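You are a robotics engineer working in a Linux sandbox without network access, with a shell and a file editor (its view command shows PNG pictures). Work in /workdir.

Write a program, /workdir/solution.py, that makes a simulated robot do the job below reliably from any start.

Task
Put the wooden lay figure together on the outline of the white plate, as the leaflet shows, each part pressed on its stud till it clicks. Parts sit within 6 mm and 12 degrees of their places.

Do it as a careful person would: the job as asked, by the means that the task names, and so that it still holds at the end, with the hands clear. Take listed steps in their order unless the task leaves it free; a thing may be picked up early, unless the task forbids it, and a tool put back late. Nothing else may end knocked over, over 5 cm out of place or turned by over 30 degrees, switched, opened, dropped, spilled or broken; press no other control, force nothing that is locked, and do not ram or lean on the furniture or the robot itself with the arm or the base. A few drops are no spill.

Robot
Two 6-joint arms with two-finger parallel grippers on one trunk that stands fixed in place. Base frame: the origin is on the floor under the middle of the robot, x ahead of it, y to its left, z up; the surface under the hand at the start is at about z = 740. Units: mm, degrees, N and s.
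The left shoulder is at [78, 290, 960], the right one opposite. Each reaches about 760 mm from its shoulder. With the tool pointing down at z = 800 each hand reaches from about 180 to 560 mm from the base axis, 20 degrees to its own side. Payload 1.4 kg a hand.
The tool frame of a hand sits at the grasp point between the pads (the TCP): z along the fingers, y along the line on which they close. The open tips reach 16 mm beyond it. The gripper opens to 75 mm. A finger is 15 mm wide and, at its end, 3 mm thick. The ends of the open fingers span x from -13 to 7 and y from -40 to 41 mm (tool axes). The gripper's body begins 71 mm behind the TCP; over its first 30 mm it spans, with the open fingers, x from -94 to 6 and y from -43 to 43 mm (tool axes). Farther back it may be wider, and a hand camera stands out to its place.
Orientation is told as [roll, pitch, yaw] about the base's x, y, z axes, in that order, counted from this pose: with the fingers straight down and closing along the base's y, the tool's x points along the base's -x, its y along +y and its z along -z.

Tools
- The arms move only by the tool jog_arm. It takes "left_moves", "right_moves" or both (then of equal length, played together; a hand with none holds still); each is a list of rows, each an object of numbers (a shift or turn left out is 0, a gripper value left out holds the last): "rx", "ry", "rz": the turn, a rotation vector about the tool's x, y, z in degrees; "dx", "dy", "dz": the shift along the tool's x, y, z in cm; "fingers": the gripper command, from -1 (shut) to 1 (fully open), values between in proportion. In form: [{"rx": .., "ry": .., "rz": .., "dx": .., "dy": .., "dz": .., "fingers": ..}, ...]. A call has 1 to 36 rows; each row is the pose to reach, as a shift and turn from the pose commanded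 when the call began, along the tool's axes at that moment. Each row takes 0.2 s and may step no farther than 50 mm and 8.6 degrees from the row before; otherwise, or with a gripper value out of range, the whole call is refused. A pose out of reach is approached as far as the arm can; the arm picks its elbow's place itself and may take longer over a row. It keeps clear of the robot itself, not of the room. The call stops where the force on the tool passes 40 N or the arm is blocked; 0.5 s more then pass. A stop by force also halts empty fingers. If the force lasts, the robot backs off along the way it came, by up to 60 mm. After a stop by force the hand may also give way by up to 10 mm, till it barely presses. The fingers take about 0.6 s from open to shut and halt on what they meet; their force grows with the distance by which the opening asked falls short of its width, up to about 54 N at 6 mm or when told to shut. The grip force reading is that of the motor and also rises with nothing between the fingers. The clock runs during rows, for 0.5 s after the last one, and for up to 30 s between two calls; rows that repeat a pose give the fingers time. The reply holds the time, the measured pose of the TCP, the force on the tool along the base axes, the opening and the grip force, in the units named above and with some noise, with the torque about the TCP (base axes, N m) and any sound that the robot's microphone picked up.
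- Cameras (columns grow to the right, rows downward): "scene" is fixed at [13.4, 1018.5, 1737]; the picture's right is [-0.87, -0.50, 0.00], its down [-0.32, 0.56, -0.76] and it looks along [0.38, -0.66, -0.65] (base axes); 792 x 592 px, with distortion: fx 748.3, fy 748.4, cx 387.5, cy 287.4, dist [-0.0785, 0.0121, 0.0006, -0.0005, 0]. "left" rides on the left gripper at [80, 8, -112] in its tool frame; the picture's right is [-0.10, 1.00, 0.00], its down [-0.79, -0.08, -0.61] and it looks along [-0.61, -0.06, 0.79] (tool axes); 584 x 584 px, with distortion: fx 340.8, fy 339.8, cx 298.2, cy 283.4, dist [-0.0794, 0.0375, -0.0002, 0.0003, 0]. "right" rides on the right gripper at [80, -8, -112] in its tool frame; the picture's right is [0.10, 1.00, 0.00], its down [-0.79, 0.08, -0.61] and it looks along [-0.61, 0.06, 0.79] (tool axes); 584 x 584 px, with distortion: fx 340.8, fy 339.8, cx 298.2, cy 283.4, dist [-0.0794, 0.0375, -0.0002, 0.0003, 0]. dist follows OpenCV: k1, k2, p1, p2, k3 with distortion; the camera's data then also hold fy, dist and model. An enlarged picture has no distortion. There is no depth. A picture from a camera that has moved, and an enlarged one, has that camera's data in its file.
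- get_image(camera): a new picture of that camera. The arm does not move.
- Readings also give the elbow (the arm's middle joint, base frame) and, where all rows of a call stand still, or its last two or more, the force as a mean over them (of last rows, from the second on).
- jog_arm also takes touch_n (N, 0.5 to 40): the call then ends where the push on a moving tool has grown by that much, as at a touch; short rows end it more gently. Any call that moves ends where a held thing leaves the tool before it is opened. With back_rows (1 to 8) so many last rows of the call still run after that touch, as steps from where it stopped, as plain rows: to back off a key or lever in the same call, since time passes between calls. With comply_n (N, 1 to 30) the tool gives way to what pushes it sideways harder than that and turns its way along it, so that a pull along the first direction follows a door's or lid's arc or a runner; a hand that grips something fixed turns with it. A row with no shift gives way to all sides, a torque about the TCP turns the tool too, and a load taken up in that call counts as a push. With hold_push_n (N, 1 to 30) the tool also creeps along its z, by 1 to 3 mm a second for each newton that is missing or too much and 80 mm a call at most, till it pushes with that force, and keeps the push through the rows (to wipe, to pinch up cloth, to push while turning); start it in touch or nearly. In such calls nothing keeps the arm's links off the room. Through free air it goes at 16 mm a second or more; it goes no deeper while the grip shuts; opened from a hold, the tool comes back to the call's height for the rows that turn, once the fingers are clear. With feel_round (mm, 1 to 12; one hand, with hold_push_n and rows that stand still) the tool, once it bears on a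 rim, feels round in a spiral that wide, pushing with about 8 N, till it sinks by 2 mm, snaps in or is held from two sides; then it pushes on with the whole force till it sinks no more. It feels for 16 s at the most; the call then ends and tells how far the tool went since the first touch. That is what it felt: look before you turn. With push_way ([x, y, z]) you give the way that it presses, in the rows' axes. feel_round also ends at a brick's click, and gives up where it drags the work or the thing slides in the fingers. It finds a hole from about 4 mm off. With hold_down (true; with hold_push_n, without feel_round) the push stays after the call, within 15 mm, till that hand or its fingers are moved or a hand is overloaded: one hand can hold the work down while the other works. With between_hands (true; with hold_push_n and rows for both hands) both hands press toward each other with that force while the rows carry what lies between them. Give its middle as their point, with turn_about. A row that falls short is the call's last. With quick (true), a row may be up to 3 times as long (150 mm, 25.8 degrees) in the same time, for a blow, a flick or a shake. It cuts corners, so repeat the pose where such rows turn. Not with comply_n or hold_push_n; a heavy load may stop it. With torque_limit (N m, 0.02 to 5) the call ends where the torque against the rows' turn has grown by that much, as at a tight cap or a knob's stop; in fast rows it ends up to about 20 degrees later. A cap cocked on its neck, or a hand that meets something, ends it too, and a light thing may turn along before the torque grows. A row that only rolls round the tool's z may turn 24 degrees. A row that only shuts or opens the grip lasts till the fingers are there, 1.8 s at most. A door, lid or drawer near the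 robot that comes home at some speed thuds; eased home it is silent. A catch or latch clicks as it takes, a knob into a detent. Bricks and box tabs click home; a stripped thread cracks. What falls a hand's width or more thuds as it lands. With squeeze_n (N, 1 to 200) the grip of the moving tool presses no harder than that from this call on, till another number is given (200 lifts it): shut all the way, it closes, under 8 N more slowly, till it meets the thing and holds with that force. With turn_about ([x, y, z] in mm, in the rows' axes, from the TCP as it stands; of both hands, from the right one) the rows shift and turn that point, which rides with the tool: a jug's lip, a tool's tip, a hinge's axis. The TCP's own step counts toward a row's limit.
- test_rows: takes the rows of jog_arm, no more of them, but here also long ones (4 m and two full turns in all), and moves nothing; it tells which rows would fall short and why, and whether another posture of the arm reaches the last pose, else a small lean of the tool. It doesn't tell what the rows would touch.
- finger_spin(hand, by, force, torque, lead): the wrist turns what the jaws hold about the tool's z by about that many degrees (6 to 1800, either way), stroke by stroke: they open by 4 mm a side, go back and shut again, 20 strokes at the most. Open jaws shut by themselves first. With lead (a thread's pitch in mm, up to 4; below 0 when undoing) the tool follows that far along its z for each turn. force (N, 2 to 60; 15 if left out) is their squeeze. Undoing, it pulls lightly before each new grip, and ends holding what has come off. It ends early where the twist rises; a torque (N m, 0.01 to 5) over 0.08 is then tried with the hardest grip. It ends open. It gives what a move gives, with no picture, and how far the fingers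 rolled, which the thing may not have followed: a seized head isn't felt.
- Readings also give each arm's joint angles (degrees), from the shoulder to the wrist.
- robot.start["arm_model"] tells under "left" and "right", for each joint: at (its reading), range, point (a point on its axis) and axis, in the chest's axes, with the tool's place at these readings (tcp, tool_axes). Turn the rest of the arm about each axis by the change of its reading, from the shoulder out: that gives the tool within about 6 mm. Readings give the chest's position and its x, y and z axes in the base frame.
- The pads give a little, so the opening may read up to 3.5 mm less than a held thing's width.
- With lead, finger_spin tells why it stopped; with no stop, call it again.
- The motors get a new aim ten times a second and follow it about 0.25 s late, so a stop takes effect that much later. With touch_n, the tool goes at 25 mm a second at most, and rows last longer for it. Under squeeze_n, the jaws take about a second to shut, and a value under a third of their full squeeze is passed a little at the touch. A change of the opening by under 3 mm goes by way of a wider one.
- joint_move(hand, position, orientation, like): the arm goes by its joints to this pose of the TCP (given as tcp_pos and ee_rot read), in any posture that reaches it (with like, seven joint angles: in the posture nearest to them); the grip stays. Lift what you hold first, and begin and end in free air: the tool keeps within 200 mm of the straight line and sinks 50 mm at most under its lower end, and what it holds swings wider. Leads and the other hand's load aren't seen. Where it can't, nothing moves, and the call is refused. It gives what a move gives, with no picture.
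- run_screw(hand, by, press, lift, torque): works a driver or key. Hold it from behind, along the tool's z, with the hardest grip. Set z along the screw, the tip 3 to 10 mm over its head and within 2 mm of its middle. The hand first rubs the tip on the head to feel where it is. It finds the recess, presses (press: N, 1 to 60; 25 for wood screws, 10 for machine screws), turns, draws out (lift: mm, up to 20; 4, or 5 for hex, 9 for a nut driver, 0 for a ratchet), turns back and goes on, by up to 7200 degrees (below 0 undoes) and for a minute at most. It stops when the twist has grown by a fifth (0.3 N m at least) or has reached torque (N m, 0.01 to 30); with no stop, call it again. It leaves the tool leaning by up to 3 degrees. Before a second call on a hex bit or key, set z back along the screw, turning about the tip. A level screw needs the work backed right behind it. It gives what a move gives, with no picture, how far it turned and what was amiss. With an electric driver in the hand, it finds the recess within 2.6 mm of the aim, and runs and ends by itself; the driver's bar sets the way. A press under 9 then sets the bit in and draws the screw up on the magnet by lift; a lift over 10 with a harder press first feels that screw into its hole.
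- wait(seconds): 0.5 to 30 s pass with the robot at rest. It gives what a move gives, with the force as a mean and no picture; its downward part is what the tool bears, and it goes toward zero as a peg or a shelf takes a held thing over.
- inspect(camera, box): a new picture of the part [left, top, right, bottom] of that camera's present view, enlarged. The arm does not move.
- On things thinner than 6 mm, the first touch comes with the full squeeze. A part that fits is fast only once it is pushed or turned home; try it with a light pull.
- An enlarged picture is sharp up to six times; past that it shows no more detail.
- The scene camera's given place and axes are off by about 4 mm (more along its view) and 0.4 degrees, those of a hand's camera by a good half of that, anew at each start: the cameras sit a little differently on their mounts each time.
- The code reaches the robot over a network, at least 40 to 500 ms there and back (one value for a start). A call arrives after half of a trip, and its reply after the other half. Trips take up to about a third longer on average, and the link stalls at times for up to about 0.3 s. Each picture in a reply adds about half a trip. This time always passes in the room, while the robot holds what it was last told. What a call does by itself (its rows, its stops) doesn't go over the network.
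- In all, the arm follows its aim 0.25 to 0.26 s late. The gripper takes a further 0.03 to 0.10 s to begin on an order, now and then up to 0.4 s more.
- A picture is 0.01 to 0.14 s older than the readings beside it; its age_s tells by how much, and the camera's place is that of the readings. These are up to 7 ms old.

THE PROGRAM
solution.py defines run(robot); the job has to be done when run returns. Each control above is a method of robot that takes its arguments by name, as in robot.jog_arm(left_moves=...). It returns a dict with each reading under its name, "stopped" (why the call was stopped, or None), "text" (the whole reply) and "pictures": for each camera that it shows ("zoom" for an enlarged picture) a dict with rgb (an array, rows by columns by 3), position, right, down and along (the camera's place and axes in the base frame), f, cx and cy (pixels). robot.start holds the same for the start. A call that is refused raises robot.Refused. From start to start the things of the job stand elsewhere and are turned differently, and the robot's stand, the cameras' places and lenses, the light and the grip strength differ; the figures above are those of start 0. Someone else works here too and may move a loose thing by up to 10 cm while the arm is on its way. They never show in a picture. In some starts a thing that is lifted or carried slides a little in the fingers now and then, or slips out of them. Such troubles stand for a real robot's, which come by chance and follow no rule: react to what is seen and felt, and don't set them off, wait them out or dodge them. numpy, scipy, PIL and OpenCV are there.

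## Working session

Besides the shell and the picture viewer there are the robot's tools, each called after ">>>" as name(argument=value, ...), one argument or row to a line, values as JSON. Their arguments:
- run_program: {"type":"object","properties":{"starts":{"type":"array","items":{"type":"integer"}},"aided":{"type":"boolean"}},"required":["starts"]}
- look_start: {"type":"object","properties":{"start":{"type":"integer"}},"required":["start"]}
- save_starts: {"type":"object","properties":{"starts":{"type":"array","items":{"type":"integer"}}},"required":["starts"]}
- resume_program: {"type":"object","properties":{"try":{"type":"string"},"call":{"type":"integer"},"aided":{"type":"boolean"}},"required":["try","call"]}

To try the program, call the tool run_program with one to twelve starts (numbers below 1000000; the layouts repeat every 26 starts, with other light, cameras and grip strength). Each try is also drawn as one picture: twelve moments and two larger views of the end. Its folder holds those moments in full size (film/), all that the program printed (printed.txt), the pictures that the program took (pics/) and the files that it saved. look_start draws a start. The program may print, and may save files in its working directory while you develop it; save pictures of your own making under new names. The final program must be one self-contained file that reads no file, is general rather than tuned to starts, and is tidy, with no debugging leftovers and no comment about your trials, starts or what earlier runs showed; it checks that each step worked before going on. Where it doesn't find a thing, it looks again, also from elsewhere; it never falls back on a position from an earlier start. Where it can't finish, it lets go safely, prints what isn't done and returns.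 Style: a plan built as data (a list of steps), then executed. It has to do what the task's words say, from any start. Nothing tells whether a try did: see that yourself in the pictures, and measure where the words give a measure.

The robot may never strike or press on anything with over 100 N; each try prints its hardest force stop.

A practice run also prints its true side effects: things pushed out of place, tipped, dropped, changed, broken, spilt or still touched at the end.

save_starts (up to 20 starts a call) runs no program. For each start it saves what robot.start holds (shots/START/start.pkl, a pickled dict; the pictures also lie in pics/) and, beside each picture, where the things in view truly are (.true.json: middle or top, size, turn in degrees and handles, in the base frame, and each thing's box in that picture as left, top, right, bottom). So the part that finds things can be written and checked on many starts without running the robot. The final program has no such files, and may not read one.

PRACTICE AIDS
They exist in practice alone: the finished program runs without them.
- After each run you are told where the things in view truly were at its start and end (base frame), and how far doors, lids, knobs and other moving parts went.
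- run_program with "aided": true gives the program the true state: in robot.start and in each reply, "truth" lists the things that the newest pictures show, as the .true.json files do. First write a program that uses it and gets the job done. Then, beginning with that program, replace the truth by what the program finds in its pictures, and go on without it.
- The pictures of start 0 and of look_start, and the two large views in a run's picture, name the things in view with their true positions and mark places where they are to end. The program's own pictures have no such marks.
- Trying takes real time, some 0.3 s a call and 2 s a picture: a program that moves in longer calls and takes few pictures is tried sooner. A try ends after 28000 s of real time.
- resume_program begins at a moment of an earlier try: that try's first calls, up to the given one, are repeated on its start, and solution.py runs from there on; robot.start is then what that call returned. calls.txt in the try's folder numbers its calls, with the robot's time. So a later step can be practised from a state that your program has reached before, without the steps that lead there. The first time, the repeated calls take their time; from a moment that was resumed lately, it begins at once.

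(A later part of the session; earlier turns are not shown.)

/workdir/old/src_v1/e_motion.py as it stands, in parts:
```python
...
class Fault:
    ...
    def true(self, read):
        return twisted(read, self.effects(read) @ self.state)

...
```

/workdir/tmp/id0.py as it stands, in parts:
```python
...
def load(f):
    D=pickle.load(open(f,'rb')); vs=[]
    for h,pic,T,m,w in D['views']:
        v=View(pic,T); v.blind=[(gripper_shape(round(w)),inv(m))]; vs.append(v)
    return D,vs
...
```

```bash
cd /workdir; cat src/d_vision.py src/f_plate.py src/g_sight.py
```

```text
# -------------------------------------------------------------------------------------- fitting to pictures


WARMTH = np.array([1, .45], np.float32)  # weights of red over green and of green over blue


def camera_pose(picture):
    R = np.array([picture["right"], picture["down"], picture["along"]], float).T
    return pose(Rotation.from_matrix(R).as_matrix(), picture["position"])


@dataclass
class Fit:
    T: np.ndarray
    share: float  # of the contour in sight that lies on an edge of the picture
    seen: float  # length of that contour
    spread: np.ndarray  # covariance of the turn and the shift
    score: float = 0.  # takes in how well the silhouette fits as well


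class View:
    """An enlarged (so undistorted) picture and the best known pose of its camera."""

    def __init__(self, picture, T=None):
        self.f, self.centre = picture["f"], np.array([picture["cx"], picture["cy"]])
        self.rgb = np.ascontiguousarray(picture["rgb"])
        self.size = np.array(self.rgb.shape[1::-1])
        self.T = camera_pose(picture) if T is None else T
        self.blind = []  # shapes and poses, in the camera's frame, that block the view
        self.tone = np.log(self.rgb.astype(np.float32) + 12)
        self.smoothed = {}

    def image(self, blur):
        if blur not in self.smoothed:
            self.smoothed[blur] = cv2.GaussianBlur(np.sqrt(self.rgb.astype(np.float32) + 4), (0, 0), blur)
        return self.smoothed[blur]

    def pixels(self, local):
        return local[..., :2] / np.maximum(local[..., 2:], 1) * self.f + self.centre

    def project(self, points):
        return self.pixels(apply(inv(self.T), points))

    def inside(self, pixels, border=3):
        return ((pixels > border) & (pixels < self.size - 1 - border)).all(-1)

    def on_level(self, pixels, z):
        rays = np.concatenate([(pixels - self.centre) / self.f, np.ones_like(pixels[..., :1])], -1) @ self.T[:3, :3].T
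        return self.T[:3, 3] + rays * (z - self.T[2, 3]) / np.minimum(rays[..., 2:], -1e-3)

    def shade(self):
        return self.tone[..., 1]

    def warmth(self):
        return -np.diff(cv2.GaussianBlur(self.tone, (0, 0), .8), axis=2) @ WARMTH

    def painted(self, pieces):
        """The pixels that convex pieces cover."""
        mask = np.zeros(self.rgb.shape[:2], np.uint8)
        for piece in pieces:
            local = apply(inv(self.T), piece)
            ahead, behind = local[local[:, 2] >= 25], local[local[:, 2] < 25]
            if len(ahead):
                cuts = ahead[:, None] + (behind - ahead[:, None]) * (25 - ahead[:, None, 2:]) / (behind - ahead[:, None])[..., 2:]
                pixels = self.pixels(np.vstack([ahead, cuts.reshape(-1, 3)]))
                cv2.fillConvexPoly(mask, cv2.convexHull(pixels.round().astype(np.int32)), 1)
        return mask > 0

    def blocked(self):
        return self.painted([piece for shape, at in self.blind for piece in shape.pieces(self.T @ at, 2.5)])

    def outline(self, group, T, others=()):
        """What the camera sees of a group of placed shapes at the pose T, in the group's frame."""
        to_camera = inv(self.T) @ T
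        eye = inv(to_camera)[:3, 3]
        blockers = [(s, inv(to_camera) @ at, 1.2) for s, at in self.blind] + [(s, inv(T) @ at, .6) for s, at in others]
        found = []
        for shape, at in group:
            middle = apply(to_camera @ at, shape.middle)
            if shape is not PLATE and not self.inside(self.pixels(middle), -self.f * shape.radius / max(middle[2], 1)):
                continue
            contour = shape.contour(apply(inv(at), eye)).moved(at)
            local = apply(to_camera, contour.points)
            contour = contour[self.inside(self.pixels(local)) & (local[:, 2] > 30) & (local[:, 2] < 4000)]
            for other, where, grow in blockers + [(s, w, .6) for s, w in group if s is not shape]:
                back = inv(where)
                contour = contour[~other.hides(apply(back, contour.points), apply(back, eye), grow)]
            found.append(contour)
        return Contour.joined(found) if found else Contour(np.zeros((0, 3)), np.zeros((0, 3)), np.zeros(0), np.zeros(0))

    def profiles(self, contour, T, reach):
        """Edge strength across each contour point, out to reach pixels to both sides."""
        to_camera = inv(self.T) @ T
        local = apply(to_camera, contour.points)
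        normals = unit((contour.normals @ to_camera[:3, :3].T)[:, :2])
        step = .5 if reach <= 4 else 1. if reach <= 12 else 2.
        offsets = np.arange(-reach - 3 * step, reach + 3.1 * step, step)
        places = self.pixels(local)[:, None] + offsets[:, None] * normals[:, None]
        values = cv2.remap(self.image(max(.8, .8 * step)), places.astype(np.float32), None, cv2.INTER_LINEAR,
                           borderMode=cv2.BORDER_REPLICATE)
        slope = values[:, 4:-2] - values[:, 2:-4]
        strength = np.sqrt((slope ** 2).sum(2))
        kinds = contour.kinds[:, None]
        if reach > 4:
            warmer_inside = slope[..., 2] - slope[..., 0]
            strength = np.where(kinds == RIM, (2 * warmer_inside).clip(0) + .4 * strength, strength)
        grey = values.sum(2)
        line = (grey[:, :-6] + grey[:, 6:] - 2 * grey[:, 3:-3]).clip(0) * .3
        strength = np.where(kinds == LINE, line if reach <= 12 else slope.sum(2).clip(0) * .6, strength)
        return local, normals, offsets[3:-3], strength

    def edges(self, contour, T, reach):
        """For each contour point: the way to the likeliest edge in pixels, and that edge's strength."""
        local, normals, offsets, strength = self.profiles(contour, T, reach)
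        peaks = np.zeros_like(strength)
        peaks[:, 1:-1] = strength[:, 1:-1] * (strength[:, 1:-1] >= np.maximum(strength[:, :-2], strength[:, 2:]))
        k = (np.sqrt(peaks) * np.exp(-.5 * (offsets / reach) ** 2)).argmax(1).clip(1, len(offsets) - 2)
        rows = np.arange(len(k))
        a, b, c = strength[rows, k - 1], strength[rows, k], strength[rows, k + 1]
        way = offsets[k] + (offsets[1] - offsets[0]) * np.clip(.5 * (a - c) / np.minimum(a - 2 * b + c, -1e-6), -.5, .5)
        return local, normals, way, peaks[rows, k]

    def fit(self, group, T, sigma, reaches=(10, 6, 4, 3, 2), pivot=None, others=(), prior=None):
        """Refines the pose of a group.  sigma: how far it may turn and shift from the prior about the pivot."""
        prior = T if prior is None else prior
        pivot = group[0][0].middle if pivot is None else pivot
        stiffness = np.diag(1 / np.square(np.broadcast_to(sigma, 6).astype(float)))
        contour = drawn = None
        for reach in reaches:
            if contour is None or gap(drawn, T)[0] > 1.5 or gap(drawn, T)[1] > 2:
                contour, drawn = self.outline(group, T, others), T
            used = contour if reach <= 4 else contour[contour.kinds != CREASE]
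            if len(used.points) < 12:
                return Fit(T, 0, 0, inv(stiffness))
            local, normals, way, strength = self.edges(used, T, reach)
            push = np.c_[normals, -(normals * local[:, :2]).sum(1) / local[:, 2]] * (self.f / local[:, 2:])
            push = push @ self.T[:3, :3].T
            centre = apply(T, pivot)
            J = np.c_[np.radians(np.cross(apply(T, used.points) - centre, push)), push]
            strayed = np.r_[turn_of(T[:3, :3] @ prior[:3, :3].T), centre - apply(prior, pivot)]
            trust = (strength > .1) * used.lengths * np.where(used.kinds == CREASE, .6, 1) / max(1, reach / 3) ** 2
            change = np.zeros(6)
            for softness in (.6, .4, .25, .25, .25):
                weights = trust / (1 + ((way - J @ change) / (softness * reach)) ** 2)
                information = J.T @ (J * weights[:, None]) + stiffness
                change = np.linalg.solve(information, J.T @ (weights * way) - stiffness @ strayed)
            T = shifted(turned_about(centre, turn(change[:3])), change[3:]) @ T
        good = (np.abs(way - J @ change) < .8) * np.minimum(strength / .5, 1)
        return Fit(T, good @ used.lengths / used.lengths.sum(), used.lengths.sum(), inv(information))

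    def slides(self, group, T, reach, others=(), count=3):
        """Poses that shift and roll the group's image, by up to reach pixels, onto the picture's edges."""
        contour = self.outline(group, T, others)
        contour = contour[contour.kinds != CREASE]
        contour = contour[::len(contour.points) // 400 + 1]
        if len(contour.points) < 12:
            return [T]
        cell = max(2, round(reach / 16))
        small = cv2.resize(self.image(.6 * cell), None, fx=1 / cell, fy=1 / cell, interpolation=cv2.INTER_AREA)
        n = int(reach / cell) + 1
        slopes = np.stack([cv2.Sobel(small, cv2.CV_32F, *d, scale=.25) for d in ((1, 0), (0, 1))], -1)
        cues = np.stack([2 * (slopes[:, :, 2] - slopes[:, :, 0]), slopes.sum(2)])
        cues = np.pad(cues / (norm(cues, axis=-1, keepdims=True) + .5), ((0, 0), (n, n), (n, n), (0, 0)))
        windows = np.lib.stride_tricks.sliding_window_view(cues, (2 * n + 1, 2 * n + 1), (1, 2))
        to_camera = inv(self.T) @ T
        middle = apply(to_camera, contour.points).mean(0)
        tries = []
        for roll in (0, -3, 3) if reach > 25 else (0,):
            for scale in (1, .95, 1.05) if reach > 25 else (1,):
                moved = shifted(pose(turn(roll * unit(middle))), (scale - 1) * middle) @ to_camera
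                pixels = self.pixels(apply(moved, contour.points))
                k = self.inside(pixels, cell)
                normals = unit((contour.normals[k] @ moved[:3, :3].T)[:, :2]).astype(np.float32)
                column, row = (pixels[k] / cell).astype(int).T
                agree = np.einsum("nkij,nk->nij", windows[(contour.kinds[k] != RIM) * 1, row, column], normals)
                either = contour.kinds[k] == BORDER
                agree[either] = np.abs(agree[either])
                score = (agree.clip(0) ** 2).sum(0)
                for _ in range(count):
                    i, j = np.unravel_index(score.argmax(), score.shape)
                    tries.append((score[i, j], np.array([j - n, i - n]) * cell, moved))
                    score[max(i - 3, 0):i + 4, max(j - 3, 0):j + 4] = 0
        best = []
        for _, shift, moved in sorted(tries, key=lambda t: -t[0]):
            if all(norm(shift - other) > 3 * cell for other, _ in best):
                aim = np.r_[middle[:2] / middle[2] + shift / self.f, 1]
                best.append((shift, self.T @ pose(turn_between(unit(middle), unit(aim))) @ moved))
        return [T for _, T in best[:count]]

    def search(self, group, T, sigma, reach, enough=.7, **options):
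        """Fits a group that may lie up to reach pixels from where it is expected."""
        best = None
        for start in self.slides(group, T, reach, options.get("others", ())):
            fit = self.fit(group, start, sigma, (16, 12, 8, 6, 4, 3, 2), prior=T, **options)
            if best is None or fit.share > best.share:
                best = fit
            if best.share > enough:
                break
        return best




# ------------------------------------------------------------------------------------------ finding the plate

BOARD_SIZE = np.array([901, 341])
ROOM_CORNERS = (130, -800), (982, 800)  # of the part of the table that matters
WARM = .13  # wood and the bag are warmer in colour than table, board and plate by more than this


def plate_guesses(view, count=3):
    """Likely poses of the plate: its printed figure is matched to the picture as seen from above."""
    cell, origin = 4., np.array([150., -550])
    grid = np.stack(np.meshgrid(np.arange(200), np.arange(275)), -1) * cell + origin
    pixels = view.project(np.concatenate([grid, np.full((275, 200, 1), PLATE_TOP)], -1))
    grey = cv2.remap(view.image(1.).min(2), pixels.astype(np.float32), None, cv2.INTER_LINEAR)
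    white = np.percentile(grey[view.inside(pixels)], 98)
    above = np.clip((grey / white - .6) / .35, 0, 1).astype(np.float32)

    def bands(picture):
        return cv2.GaussianBlur(picture, (0, 0), 1) - .85 * cv2.GaussianBlur(picture, (0, 0), 4)

    above, guesses = cv2.copyMakeBorder(bands(above), *[70] * 4, cv2.BORDER_CONSTANT), []
    for angle in range(-180, 180, 3):
        drawing = np.zeros((141, 141), np.float32)
        for figure, shade in [(np.c_[PLATE_CORNERS, np.zeros(4)], 1.)] + [(f, .6) for f in PLATE.figures]:
            corners = (figure @ turn(Z * angle).T)[:, :2] / cell + 70
            cv2.fillPoly(drawing, [(corners * 16).astype(np.int32)], shade, shift=4)
        _, score, _, at = cv2.minMaxLoc(cv2.matchTemplate(above, bands(drawing), cv2.TM_CCORR))
        guesses.append((score, level_pose(*(origin + cell * np.array(at)), PLATE_TOP, angle)))
    best = []
    for _, T in sorted(guesses, key=lambda g: -g[0]):
        if all(gap(T, other)[0] > 20 or gap(T, other)[1] > 8 for other in best):
            best.append(T)
    return best[:count]


def fit_plate(views, sigma):
    fits = [view.fit([(PLATE, HERE)], T, sigma, (8, 6, 4, 3, 2, 2))
            for view in views for T in plate_guesses(view)]
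    return max(fits, key=lambda fit: fit.share)


def disc(radius):
    span = np.arange(-int(radius), int(radius) + 1)
    return (np.hypot(*np.meshgrid(span, span)) <= radius + .45).astype(np.uint8)


def from_above(view, picture, points):
    """The picture's values at a grid of points; not a number where the camera can't see them."""
    local = apply(inv(view.T), points)
    pixels = view.pixels(local).astype(np.float32)
    values = cv2.remap(np.where(view.blocked(), np.nan, picture).astype(np.float32), pixels, None, cv2.INTER_LINEAR)
    return np.where(view.inside(pixels) & (local[..., 2] > 30), values, np.nan)


class Bench:
    """The board that the plate lies on and the table's near edge, in the frame of the plate as it lay at first."""

    def __init__(self, views, plate):
        self.frame = plate
        xs, ys = np.arange(-760, 760, 2.), np.arange(-480, 300, 2.)

        def rises(cue, z, axis, band):
            """How steadily the cue rises at each place along one axis, taken over a band of the other."""
            layers = np.array([from_above(view, cue(view), self.grid(xs, ys, z)) for view in views])
            layers = layers[:, band] if axis == 0 else np.swapaxes(layers, 1, 2)[:, band]
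            steps = np.ma.masked_invalid(np.gradient(layers, axis=2)).reshape(-1, layers.shape[2])
            return np.convolve(steps.clip(-.05, .05).filled(0).sum(0) / (steps.count(0) + 30), [1, 2, 1], "same")

        def dark_stretch(places, first, last, axis):
            """Where the board begins along an axis; it is darker than the table, and the plate lies on it."""
            fits = np.interp(places + BOARD_SIZE[axis], places, last) - first
            holds = (places < PLATE_CORNERS[0, axis] + 15) & (places + BOARD_SIZE[axis] > PLATE_CORNERS[2, axis] - 15)
            return places[holds][fits[holds].argmax()]

        (x0, y0), (x1, y1) = PLATE_CORNERS[0], PLATE_CORNERS[2]
        sides = rises(View.shade, BOARD_TOP, 0, (ys > y0 - 60) & (ys < y1 - 10))
        left = dark_stretch(xs, sides, sides, 0)
        width = (xs > left) & (xs < left + BOARD_SIZE[0])
        beside = width & ((xs < x0 - 15) | (xs > x1 + 15))
        front = dark_stretch(ys, rises(View.shade, TABLE_TOP, 1, beside), rises(View.shade, BOARD_TOP, 1, beside), 1)
        self.low = np.array([left, front])
        self.high = self.low + BOARD_SIZE
        ahead = (ys < front - 14) & (ys > front - 120)
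        self.edge = ys[ahead][rises(View.warmth, TABLE_TOP, 1, width)[ahead].argmin()]
        self.backdrop = self.heights_behind(views)

    def heights_behind(self, views):
        """The heights, mm by mm, of the table and of the big things behind the board; they rise as the leaflet leans."""
        cell = 4
        grid = np.stack([*np.meshgrid(*(np.arange(*ends, cell) + cell / 2 for ends in zip(*ROOM_CORNERS)))], -1)
        grid = np.dstack([grid, np.full(grid.shape[:2], TABLE_TOP)])
        off_board, behind = self.outside(grid, self.frame)[0], apply(inv(self.frame), grid)[..., 1] > PLATE_CORNERS[2, 1] + 12
        table, layers = (off_board > 10) & (off_board < 70) & ~behind, []
        for view in views:
            cues = [np.ma.masked_invalid(from_above(view, cue, grid)) for cue in (view.shade() / .2, view.warmth() / WARM)]
            layers.append(np.ma.maximum(*(cue - np.ma.median(cue[table]) for cue in cues)))
        odd = cv2.morphologyEx(((np.ma.median(layers, 0).filled(0) > 1) & behind).astype(np.uint8), cv2.MORPH_CLOSE, disc(1))
        big = cv2.dilate(cv2.morphologyEx(odd, cv2.MORPH_OPEN, np.ones((15, 19))), disc(2))
        depth = cell * np.maximum.accumulate(big, 1).cumsum(1, float)
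        return np.kron(TABLE_TOP + np.minimum(2.6 * depth + 20 * (depth > 0), 300), np.ones((cell, cell))).astype(np.float32)

    def grid(self, xs, ys, z):
        return apply(self.frame, np.stack(np.broadcast_arrays(xs, ys[:, None], z - PLATE_TOP), -1))

    def outside(self, points, plate):
        """How far the points lie outside the board, and outside the plate (below 0: inside)."""
        boxes = (self.frame, self.low, self.high), (plate, PLATE_CORNERS[0], PLATE_CORNERS[2])
        plans = [(apply(inv(T), points)[..., :2], low, high) for T, low, high in boxes]
        return [np.maximum(low - xy, xy - high).max(-1) for xy, low, high in plans]

    def level(self, points, plate):
        off_board, off_plate = self.outside(points, plate)
        return np.where(off_plate < 0, PLATE_TOP, np.where(off_board < 0, BOARD_TOP, TABLE_TOP))

    def flat_under(self, points, plate, margin):
        """Whether all the points stand over one level, clear of its edges."""
        sides = [(d.max(-1) < -margin, d.min(-1) > margin) for d in self.outside(points, plate)]
        return sides[1][0] | sides[1][1] & (sides[0][0] | sides[0][1])

    def rested(self, part, T, plate):
        corners = apply(T, part.corners)
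        return shifted(T, Z * (self.level(corners, plate) - corners[:, 2]).max())

    def clutter(self, view, plate):
        """The pixels that may be of wood without being a part: the floor and the sides of board and plate."""
        far = [[x, y, TABLE_TOP - PLATE_TOP] for x in (-1500, 1500) for y in (self.edge + 2, self.edge - 900)]
        pieces = [apply(self.frame, far)]
        for T, low, high, top in ((self.frame, self.low, self.high, -9), (plate, PLATE_CORNERS[0], PLATE_CORNERS[2], 0)):
            corners = np.array([low, [high[0], low[1]], high, [low[0], high[1]]])
            for a, b in zip(corners, np.roll(corners, -1, 0)):
                out = np.cross([*unit(b - a), 0], Z)[:2]
                if (apply(inv(T), view.T[:3, 3])[:2] - a) @ out > 0:
                    pieces.append(apply(T, prism([a - 2 * out, a + 2 * out, b - 2 * out, b + 2 * out], top - 9, top)))
        return view.painted(pieces)


# ------------------------------------------------------------------------------------------ finding the parts

UPRIGHT = [(0, 0)]
ASKEW = [(28, 0), (-28, 0), (0, 20), (0, -20), (90, 0), (-90, 0), (140, 0), (-140, 0), (180, 0)]  # roll and pitch


def unexplained(view, bench, plate, known, split=False):
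    """The middles of warm patches of a part's size that none of the known things accounts for."""
    xs, ys = np.arange(bench.low[0] - 260, bench.high[0] + 260, 1.5), np.arange(bench.edge - 15, bench.high[1] + 130, 1.5)
    grid = bench.grid(xs, ys, BOARD_TOP + 6)
    taken = bench.clutter(view, plate) | view.painted([p for shape, T in known for p in shape.pieces(T, 3)])
    warmth = from_above(view, np.where(taken, np.nan, view.warmth()), grid)
    if np.isnan(warmth).all():
        return []
    warm = (warmth - np.nanpercentile(warmth, 40) > WARM).astype(np.uint8)
    warm = cv2.morphologyEx(cv2.morphologyEx(warm, cv2.MORPH_CLOSE, disc(2)), cv2.MORPH_OPEN, disc(1))
    warm = cv2.morphologyEx(warm | cv2.morphologyEx(warm, cv2.MORPH_CLOSE, disc(7)) & np.isnan(warmth), cv2.MORPH_OPEN, disc(2))
    if split:
        bulk = cv2.dilate(cv2.morphologyEx(warm, cv2.MORPH_OPEN, disc(12)), disc(2))
        warm = cv2.morphologyEx(warm & ~bulk, cv2.MORPH_OPEN, disc(3))
    count, labels, stats, middles = cv2.connectedComponentsWithStats(warm)
    return [grid[int(middles[i, 1]), int(middles[i, 0])] for i in range(1, count)
            if 110 < stats[i, 4] * 1.5 ** 2 < 7500 and stats[i, 2:4].max() * 1.5 < 190]


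class Patch:
    """A warm patch in an enlarged picture, at about a pixel to the mm, and the parts that it could be."""

    def __init__(self, view, spot, bench, plate, known, least, crowded):
        """least: how warm a pixel of it is; crowded: whether other things may have merged with the part."""
        self.view, self.bench, self.plate, self.known = view, bench, plate, known
        self.scale = apply(inv(view.T), spot)[2] / view.f
        vague = bench.clutter(view, plate) | view.blocked() | view.painted([p for s, T in known for p in s.pieces(T, 1)])
        chroma = self.shrunk(-np.diff(view.tone, axis=2))
        self.vague = self.shrunk(vague.astype(np.float32)) > .3
        if not self.vague.all():
            chroma -= np.percentile(chroma[~self.vague], 35, axis=0)
        warm = (chroma @ WARMTH > least) & ~self.vague
        warm = cv2.morphologyEx(warm.astype(np.uint8), cv2.MORPH_CLOSE, disc(2))
        warm = cv2.morphologyEx(warm, cv2.MORPH_OPEN, disc(2))
        bridged = warm | (cv2.morphologyEx(warm, cv2.MORPH_CLOSE, disc(8)) & self.vague)
        count, labels = cv2.connectedComponents(bridged)
        rows, columns = np.nonzero(warm)
        away = norm(np.c_[columns, rows] - view.project(spot) * self.scale, axis=1)
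        self.area = 0
        if (away < 30).any():
            votes = np.bincount(labels[rows, columns], np.exp(-away / 8), count)
            self.own = (labels == votes.argmax()) & (away.min() < 30) & (bridged > 0)
            self.own &= norm(np.stack(np.indices(warm.shape)[::-1], -1) - view.project(spot) * self.scale, axis=-1) < 75
            self.area = self.own.sum()
            self.image = np.where(self.own, 1, np.where(self.vague, .35, 0)).astype(np.float32)
            self.points = view.on_level(np.argwhere(self.own)[:, ::-1] / self.scale, spot[2])
            red, yellow = np.median(chroma[self.own & (warm > 0)], axis=0)
            hue = np.degrees(np.arctan2(yellow, red))
            self.colours = [c for c, fits in (("red", red > .55), ("dark", hue < 46 and red < .7), ("pale", hue > 38)) if fits]
            self.crowded = crowded or self.area > 3500
            self.spot = spot if self.crowded else self.points.mean(0)

    def shrunk(self, picture):
        return cv2.resize(picture, None, fx=self.scale, fy=self.scale, interpolation=cv2.INTER_AREA)

    def match(self, part, T, slide):
        """How well the part's silhouette fits the patch, and its pose where it fits best."""
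        pixels = [self.view.project(p) * self.scale for p in part.pieces(T)]
        low, high = np.vstack(pixels).min(0).astype(int) - 6, np.vstack(pixels).max(0).astype(int) + 7
        inside = np.zeros((high - low)[::-1], np.uint8)
        for piece in pixels:
            cv2.fillConvexPoly(inside, cv2.convexHull(((piece - low - .5) * 8).astype(np.int32)), 1, shift=3)
        around = cv2.dilate(inside, disc(4)) - inside
        stencil = inside * (1 / inside.sum() + .5 / max(self.area, inside.sum())) - around / around.sum()
        window = cv2.warpAffine(self.image, np.c_[np.eye(2), slide - low], tuple(high - low + 2 * slide), borderValue=.35)
        _, score, _, at = cv2.minMaxLoc(cv2.matchTemplate(window, stencil.astype(np.float32), cv2.TM_CCORR))
        middle = apply(T, part.middle)
        aim = self.view.on_level(self.view.project(middle) + (np.array(at) - slide) / self.scale, middle[2])
        return score / 1.5, shifted(T, aim - middle)

    def placed(self, part, R, middle):
        """The part at rest in this attitude, where the line of sight to that middle puts it."""
        T = pose(R, middle - R @ part.middle)
        for _ in range(2):
            height = apply(self.bench.rested(part, T, self.plate), part.middle)[2]
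            T = pose(R, self.view.on_level(self.view.project(middle), height) - R @ part.middle)
        return T

    def guesses(self, parts, attitudes):
        spreads, axes = np.linalg.eigh(np.cov(self.points[:, :2].T))
        axis, length = np.degrees(np.arctan2(axes[1, 1], axes[0, 1])), np.ptp(self.points[:, :2] @ axes[:, 1])
        slim = spreads[1] > 2.6 * spreads[0] and not self.crowded
        angles = axis + (np.add.outer([0, 180], [-12, 0, 12]).ravel() if slim else np.arange(0, 360, 20))
        found = []
        for part in parts:
            if length < 1.5 * part.radius - 22:
                continue
            for roll, pitch in attitudes:
                R = turn(pitch * Y) @ turn(roll * X)
                middle = apply(self.placed(part, R, self.spot), part.middle)
                poses = pose(turn(np.outer(angles, Z)) @ R)
                tries = [self.match(part, shifted(T, middle - apply(T, part.middle)), 34 if self.crowded else 14) for T in poses]
                for k in np.argsort([-score for score, _ in tries])[:2]:
                    found.append((tries[k][0], part, tries[k][1], (roll, pitch) == (0, 0)))
        return sorted(found, key=lambda f: -f[0])

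    def refined(self, part, T, upright):
        middle = apply(T, part.middle)
        _, T = max((self.match(part, turned_about(middle, turn(a * Z)) @ T, 4) for a in (-8, -4, 0, 4, 8)), key=lambda m: m[0])
        T = self.placed(part, T[:3, :3], apply(T, part.middle))
        flat = upright and self.bench.flat_under(apply(T, part.corners), self.plate, 2)
        fit = self.view.fit([(part, HERE)], T, (1, 1, 10, 6, 6, 2) if flat else (14, 14, 14, 6, 6, 3),
                            (16, 12, 8, 6, 4, 4, 3, 2, 2), others=self.known)
        fit.score = (fit.share + self.match(part, fit.T, 0)[0]) / 2
        return fit

    def recognise(self, names):
        """The best fit of each likely part."""
        parts = [PARTS[name] for name in names if self.area > 150 and PARTS[name].colour in self.colours]
        fits = {}
        for attitudes, most in ((UPRIGHT, 5), (ASKEW, 9)) if parts else ():
            guesses = self.guesses(parts, attitudes)
            for score, part, T, upright in guesses[:most]:
                if score > max(guesses[0][0] - .15, .4):
                    fit = self.refined(part, T, upright)
                    if part.name not in fits or fit.score > fits[part.name].score:
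                        fits[part.name] = fit
            if any(fit.share > .72 and fit.score > .78 for fit in fits.values()):
                break
        return fits
```

```bash
cd /workdir; python - <<'E'
import json,glob
f=sorted(glob.glob('shots/3/pics/*scene*.true.json'))[0]
d=json.load(open(f)); print(d.keys()); print([t['name'] for t in d['things']]); print(d['things'][0]); 
for k in d:
    if k!='things': print(k,d[k])
E
ls tmp | head -80; ls runs/037_start26/film
```

```text
dict_keys(['time_s', 'things'])
['wooden pelvis', 'wooden waist', 'wooden chest', 'wooden neck', 'wooden head', 'pale thigh', 'pale shin', 'pale foot', 'pale upper arm', 'pale forearm', 'pale hand', 'dark thigh', 'dark shin', 'dark foot', 'dark upper arm', 'dark forearm']
{'name': 'wooden pelvis', 'centre': [595.0, -421.0, 757.0], 'size': [71.0, 54.0, 20.0], 'yaw': 93.0, 'tilt': 12, 'foot_top_z': [740.0, 774.0], 'box': [448, 149, 471, 168]}
time_s 0.0
all.py
avg.npy
avg.png
avg.py
b0.py
b1.py
b2.py
body.py
body2.py
built.py
err0.py
err1.py
extract.py
feas.pkl
feas.py
fg.py
fit0.py
fit1.py
fitkin.py
g1.py
g2.py
g3.py
g4.py
grip.py
ho.py
id0.py
id1.py
lag.py
leaf.png
m.jpg
m.png
m0.png
m1.png
m1.txt
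m2.png
m2.txt
mock1.txt
mock2.txt
mock_a.txt
mock_b.txt
mon.txt
mont2.py
mont3.py
mont4.py
montage.py
o0.txt
o1.txt
outline.pkl
p0.png
p1.png
p2.png
p3.png
p4.png
p5.png
pl0.py
pl1.py
plates.pkl
prof.py
q0.py
q1.py
q2.py
q3.py
q4.py
rect.py
rect0.png
rect1.png
rect10.png
rect11.png
rect2.png
rect3.png
rect4.png
rect5.png
rect6.png
rect7.png
rect8.png
rect9.png
solution_036.py
src_025
src_027
src_028
00_0s.png
01_48s.png
02_87s.png
03_149s.png
04_250s.png
05_393s.png
06_551s.png
07_759s.png
08_939s.png
09_1157s.png
10_1352s.png
11_1594s.png
```

>>> look_start(
  start=26,
)

```text
t: 0.0
left_tcp_pos: [314.1, 109.1, 965.1]
left_ee_rot: [0.0, 0.5, -0.3]
left_wrist_force: [-0.5, 0.7, -0.6]
left_wrist_torque: [-0.02, 0.0, 0.03]
left_width: 74.9
left_grasp_force: 0.0
left_joint angles: [32.5, 18.5, 0.0, 86.5, 75.4, 89.7, 32.2]
left_elbow: [144.9, 245.0, 1210.3]
right_tcp_pos: [304.4, -137.3, 1006.2]
right_ee_rot: [0.3, -0.1, 0.3]
right_wrist_force: [-0.4, 0.5, -0.2]
right_wrist_torque: [0.0, -0.03, 0.01]
right_width: 74.7
right_grasp_force: 0.1
right_joint angles: [29.4, 13.1, 0.0, 84.0, 82.7, 89.7, 29.0]
right_elbow: [129.2, -262.5, 1218.9]
chest position: [-0.0, -0.2, 959.9]
chest axes: [[1.0, 0.0004, 0.0], [-0.0004, 1.0, 0.0], [0.0, 0.0, 1.0]]
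pictures: runs/038_start26/pics/000_scene.png, runs/038_start26/pics/000_right.png, runs/038_start26/pics/000_left.png
```

View /workdir/runs/038_start26/pics/000_scene.png

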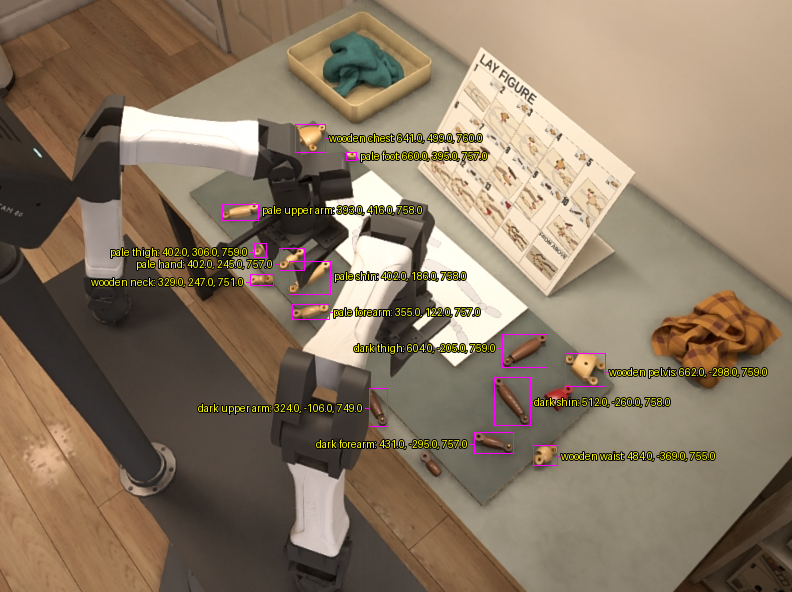

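View /workdir/tmp/leaf.png

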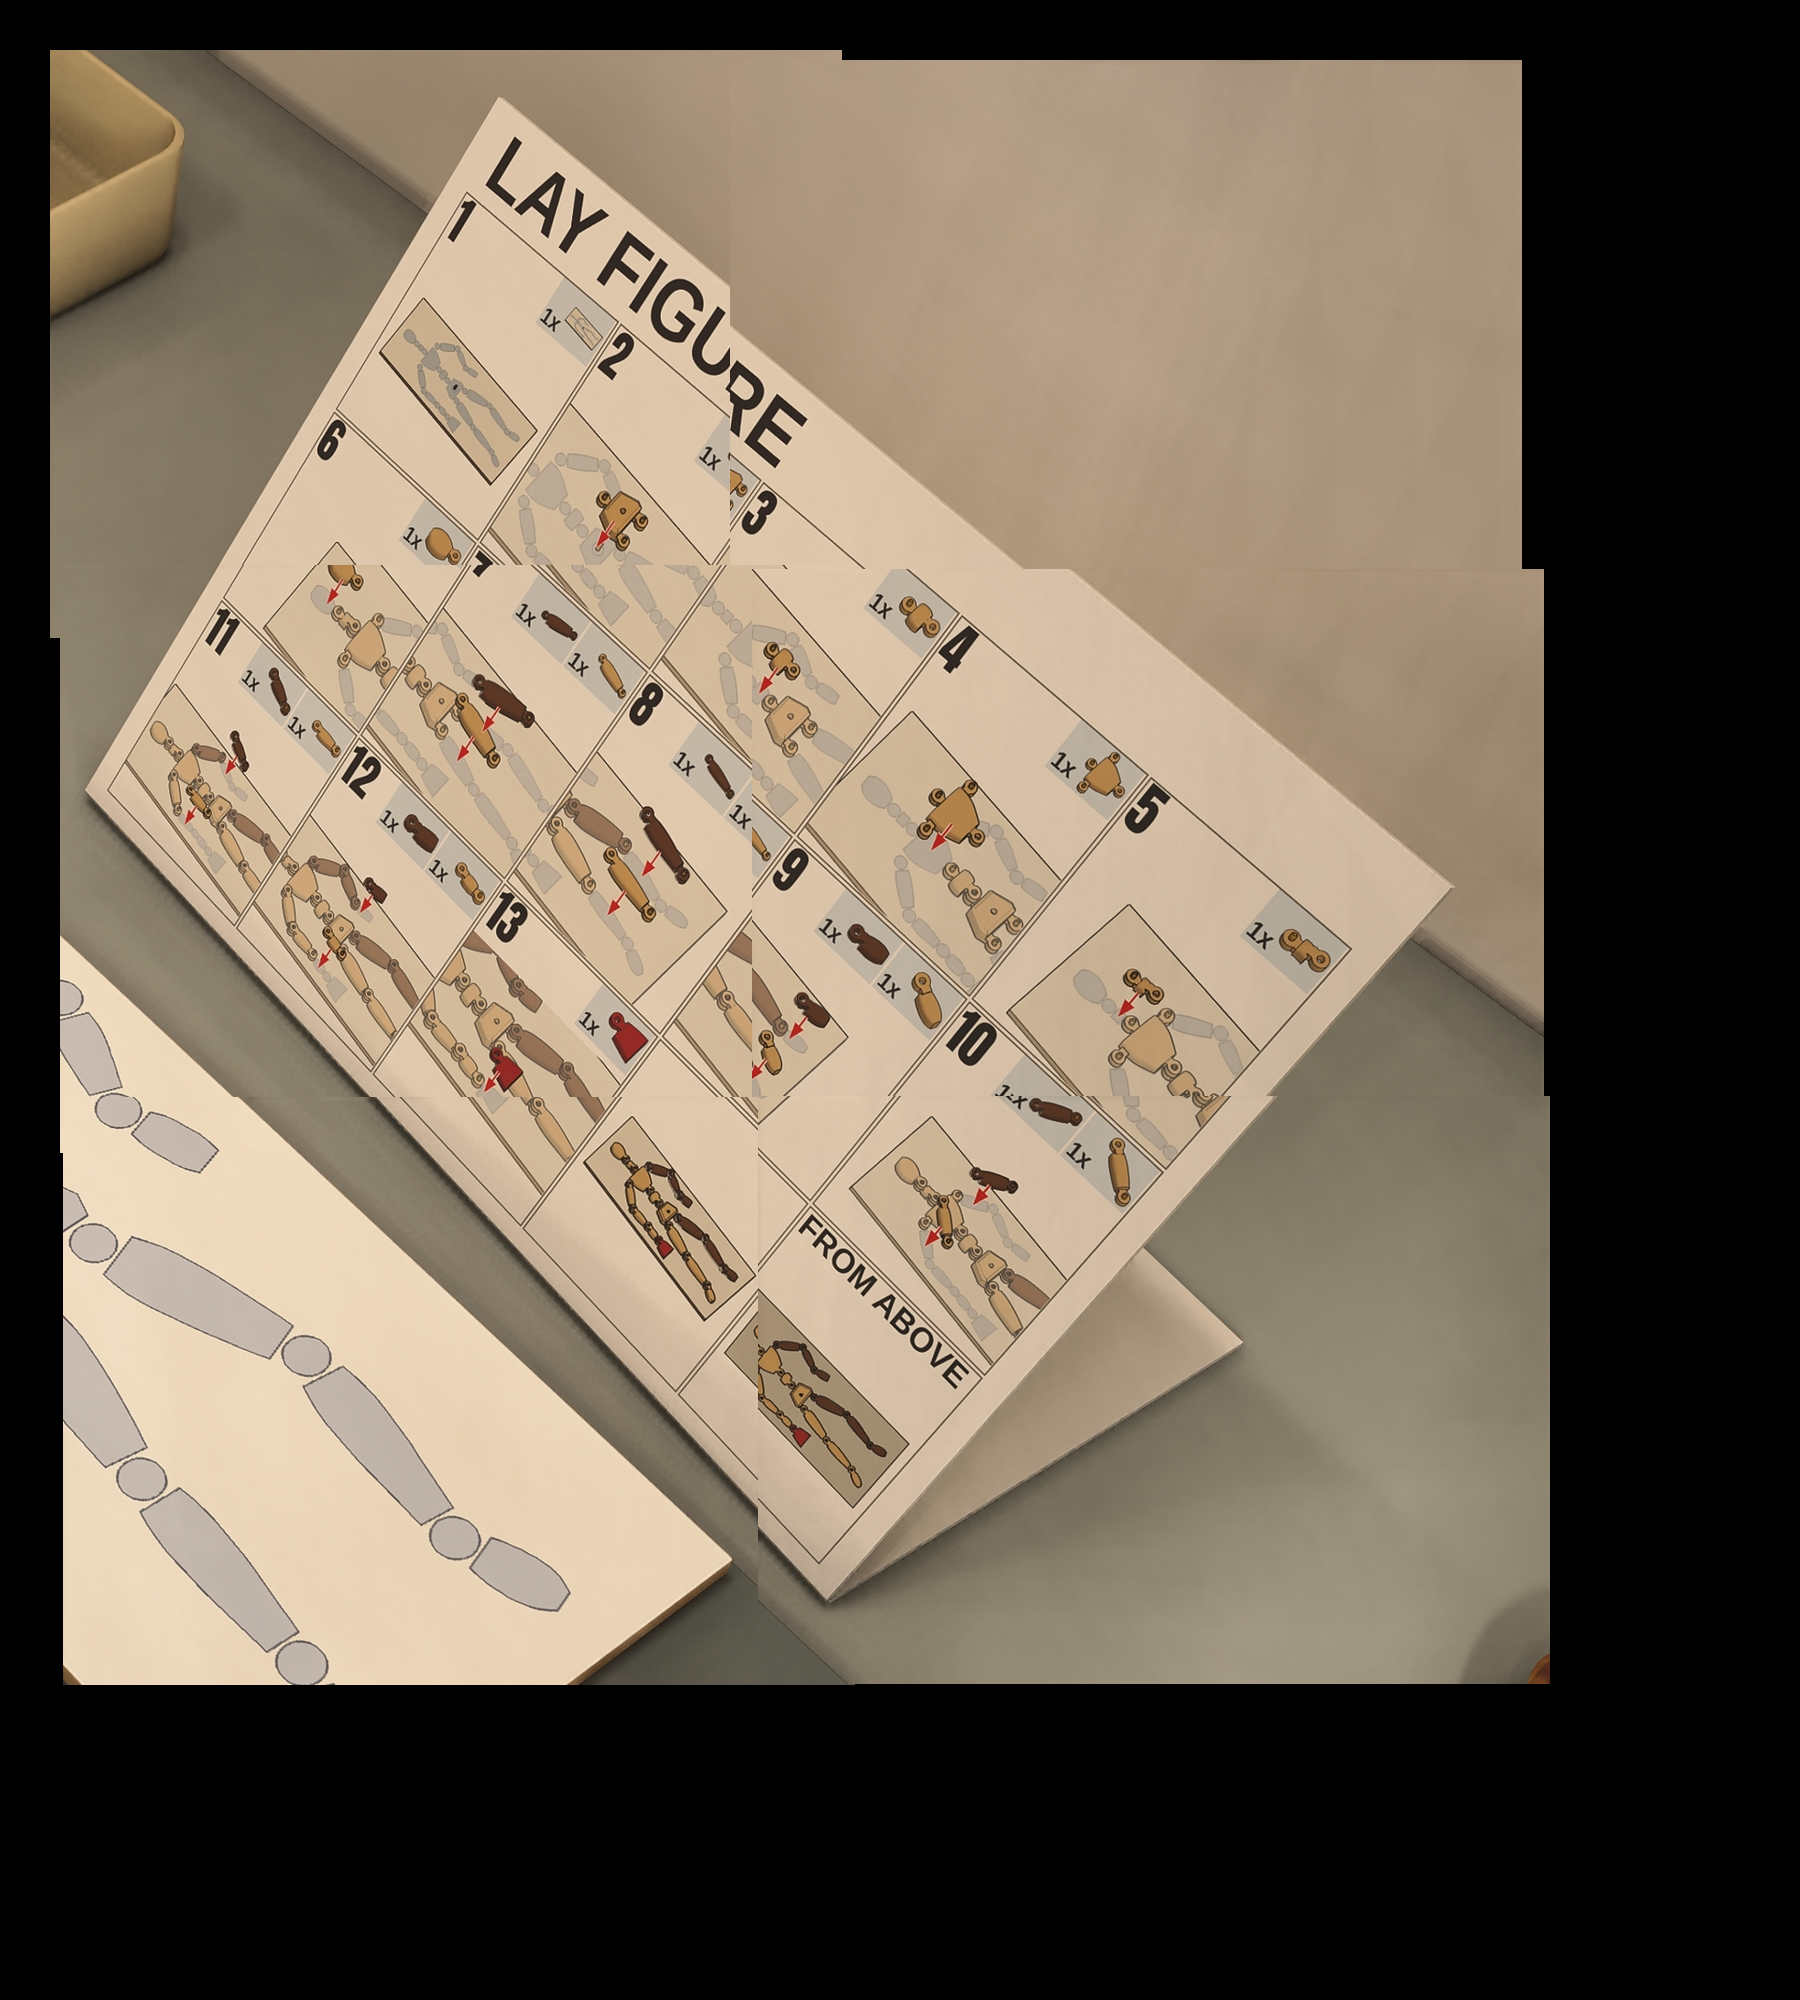

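```bash
cd /workdir; cat dev/brief.py | head -30; awk '/STEP 20 /,0' runs/037_start33/log.txt | grep -v "sight\|EYE\|  placed" | cut -c1-190 | head -70
```

```text
import sys,re
# compact story of a log
for path in sys.argv[1:]:
    out=[]; print('==',path)
    for l in open(path+'/log.txt'):
        l=l.rstrip().replace('wooden ','').replace('pale ','p.').replace('dark ','d.').replace('upper arm','uarm')
        m=re.match(r"\[(\d+) +(\d+)\] (.*)",l); n=m and m.group(1); t=m.group(3).strip() if m else l.strip()
        if t.startswith('STEP'): out.append('|%s %s'%(n,re.sub(r"STEP \d+ |assemble |[\[\]']","",t).strip()+':'))
        elif t.startswith('!!'):
            c=re.match(r"!! call (\d+)",t).group(1); w=re.findall(r'snap|pop|thud|left the tool|\d+ N|out of reach|blocked',t); out.append('S' if w==['snap'] else '<%s@%s>'%('+'.join(w),c))
        elif t.startswith('inserted'): out.append('i' if 'True' in t else 'INSFAIL@'+n)
        elif t.startswith('pressed'): out.append('p'+t[t.find('style')+6]+('' if ' new ' in t else '('+re.sub(r' (left|right) style.*','',t[8:])+')'))
        elif t.startswith('plan'): out.append(('R' if ' right at' in t else 'L')+('*' if 'staged' in t else ''))
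        elif re.match('SETBACK|SLID|SEARCH|HANDOVER|UNLOAD|TURN|Traceback',t): out.append('{%s %s}'%(n,t[:52]))
    print(' '.join(out))
[776 1587] STEP 20 assemble ['red bag']
[776 1587]  plan red bag right at [ 506. -330.  750.] tilt 0 tip [27.1 -0.   3.9] lean -10 w 32.7 open 48.7 cost 1.8 slack 43 direct
[779 1593]    refit red bag 0.91/293 [-1.   0.5  0.3 -1.1  3.8 -0.4]
[782 1596]    grip 0.0 -> 32.6 [-0.1  0.5  0.5] aim [-0.1 -0.1 -0.1  0.5 -0.7 -1.9]
[784 1599]    load True 0.85/268 [-0.5  2.1 -1.2 -2.3  0.5  1.3]
[784 1599]  insert red bag right slack 23
[784 1599]    seating [ 1.2  0.   2.  43.1]
   !! call 785 t 1450.6 ['stopped in row 11 (right hand): the held thing left the tool; the commanded pose is now the measured one']
[785 1602] SETBACK the right arm was stopped on its way
[785 1602]  SEARCH red bag [ 471. -222.  749.]
[789 1607]    study [ 499. -280.  755.] [('red bag', 0.9, 0.94, 0)]
[789 1607] SETBACK the red bag slipped out of the fingers
[789 1607]  plan red bag right at [ 502. -300.  751.] tilt 1 tip [27.1 -0.   3.9] lean -10 w 32.7 open 48.7 cost 1.8 slack 42 direct
[791 1610]    refit red bag 0.93/293 [-0.7  0.8 -0.1 -1.6  0.3 -0.7]
[794 1614]    grip 0.0 -> 31.7 [0.7 0.4 1.1] aim [ 0.1 -0.   0.   0.7  0.1  0.1]
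[795 1615]  SEARCH red bag [ 496. -276.  749.]
   !! call 796 t 1466.8 ['stopped in row 1 (right hand): the held thing left the tool; the commanded pose is now the measured one']
[800 1621]    study [ 495. -270.  755.] [('red bag', 0.94, 0.94, 1)]
[800 1621] SETBACK the red bag slipped out of the fingers
[800 1621]  plan red bag right at [ 508. -283.  751.] tilt 1 tip [ 0.5 -0.  10.3] lean 10 w 16.0 open 32.0 cost 2.1 slack 53 direct
[802 1624]    refit red bag 0.93/292 [-1.  -0.  -0.4 -1.5 -1.4 -0.6]
[805 1628]    grip 0.0 -> 14.8 [ 0.  -0.4  2. ] aim [-0.1 -0.1 -0.1  0.1 -0.1  0.7]
[807 1632]    load True 0.86/246 [ 0.7 -0.5 -1.4  1.1  0.2 -0.3]
[807 1632]  insert red bag right slack 28
[807 1632]    seating [ 1.2  0.   2.  25.3]
[809 1639]    load True 0.86/243 [-0.6  0.1  0.2 -0.2 -0.4 -0.3]
[809 1639]    seating [ 0.7  0.   2.  25.3]
[811 1643]    load True 0.89/244 [ 0.2 -0.1 -0.1  0.1  0.   0. ]
[814 1650]    load True 0.89/244 [ 0.3  0.  -0.2  0.1  0.1  0.1]
[816 1655]    load True 0.87/244 [-0. -0. -0.  0.  0.  0.]
[818 1659]    load True 0.83/244 [-0.1  0.1  0.1 -0.1 -0.1 -0.1]
[819 1663]    grip 25.3 -> 25.6 [ 0.  -0.4  0.6] aim [-0.2 -0.1 -0.   0.7 -0.4 -0.2]
[821 1665]  inserted red bag True open 1 of 18
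   !! call 826 t 1518.6 ['heard: snap']
[828 1676]  pressed red bag right style 1 new limit 16 heard snap open 0 steps ['-0.4 5.0/2.6/2.9']
[828 1676] STEP 21 check_figure []
[836 1693]  figure: unseen [] off [2.2 2.4 0.7 0.9 0.9 2.7 1.9 0.5 0.8 0.7 0.4 0.7 0.6 1.4 0.7 1.5 1.3 1.7]
[836 1693] STEP 22 push_plate_back []
[849 1721] STEP 23 secure_figure []
[849 1721] STEP 24 push_plate_back []
[849 1721] STEP 25 withdraw []
```

```bash
cd /workdir; for s in 26 27 29 30 31 32 33 34 36 37; do echo "s$s: $(grep -c SEARCH runs/037_start$s/log.txt) search, $(grep -c ' SLID' runs/037_start$s/log.txt) slid, $(grep -c HANDOVER runs/037_start$s/log.txt) handover, $(grep -c 'TURN JOINT' runs/037_start$s/log.txt) turn, $(grep -c 'inserted.*False' runs/037_start$s/log.txt) insfail, $(grep -c ' pressed' runs/037_start$s/log.txt) press, $(grep -c 'sight . False' runs/037_start$s/log.txt) nosight, $(grep -c 'load False' runs/037_start$s/log.txt) noload, $(grep -c 'placed .* False' runs/037_start$s/log.txt) noplaced, $(grep -c 'refit .*None' runs/037_start$s/log.txt) norefit"; done; grep -h "SEARCH\|TURN JOINT\|inserted.*False\|SLID" runs/037_start*/log.txt | cut -c1-150
```

```text
s26: 0 search, 0 slid, 0 handover, 0 turn, 0 insfail, 19 press, 3 nosight, 0 noload, 7 noplaced, 0 norefit
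s27: 5 search, 0 slid, 3 handover, 0 turn, 0 insfail, 20 press, 5 nosight, 0 noload, 7 noplaced, 1 norefit
s29: 3 search, 0 slid, 0 handover, 0 turn, 0 insfail, 17 press, 3 nosight, 0 noload, 6 noplaced, 1 norefit
s30: 1 search, 0 slid, 0 handover, 0 turn, 1 insfail, 17 press, 0 nosight, 0 noload, 7 noplaced, 1 norefit
s31: 2 search, 0 slid, 0 handover, 0 turn, 0 insfail, 18 press, 3 nosight, 1 noload, 4 noplaced, 0 norefit
s32: 0 search, 0 slid, 1 handover, 0 turn, 1 insfail, 20 press, 2 nosight, 0 noload, 3 noplaced, 0 norefit
s33: 2 search, 0 slid, 0 handover, 0 turn, 0 insfail, 22 press, 8 nosight, 0 noload, 6 noplaced, 0 norefit
s34: 2 search, 0 slid, 0 handover, 0 turn, 1 insfail, 19 press, 2 nosight, 0 noload, 9 noplaced, 1 norefit
s36: 1 search, 1 slid, 0 handover, 0 turn, 0 insfail, 18 press, 5 nosight, 0 noload, 9 noplaced, 0 norefit
s37: 0 search, 0 slid, 0 handover, 0 turn, 1 insfail, 17 press, 0 nosight, 0 noload, 8 noplaced, 0 norefit
[129  191]  SEARCH wooden pelvis [ 469. -111.  749.]
[401  633]  SEARCH pale thigh [416. 398. 749.]
[414  646]  SEARCH pale thigh [527. 242. 749.]
[496  773]  SEARCH pale shin [330. -69. 749.]
[811 1394]  SEARCH dark hand [ 268. -393.  748.]
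[449  745]  SEARCH dark thigh [547. -16. 768.]
[504  844]  SEARCH dark shin [ 507. -239.  749.]
[779 1490]  SEARCH dark hand [594.  24. 776.]
[94  140]  SEARCH dark hand [ 393. -132.  756.]
[447  689]  inserted dark shin False open 0 of 7
[117  166]  SEARCH dark upper arm [495.  33. 749.]
[309  453]  SEARCH wooden chest [462. 175. 749.]
[470  746]  inserted wooden head False open 0 of 4
[785 1602]  SEARCH red bag [ 471. -222.  749.]
[795 1615]  SEARCH red bag [ 496. -276.  749.]
[97  147]  SEARCH dark foot [352. -38. 757.]
[560  816]  inserted dark foot False open 0 of 9
[826 1333]  SEARCH red bag [ 337. -400.  749.]
[174  307]  SEARCH wooden waist [ 707. -337.  754.]
[179  313]  SLID wooden waist [ 690. -347.  754.] to [ 700. -345.  751.] tilt 0 hd 78 at [18.   0.   9.5] way [17.3 10.   0. ] tip [ 671.6 -357.3  754
[500  837]  inserted dark foot False open 0 of 9
```

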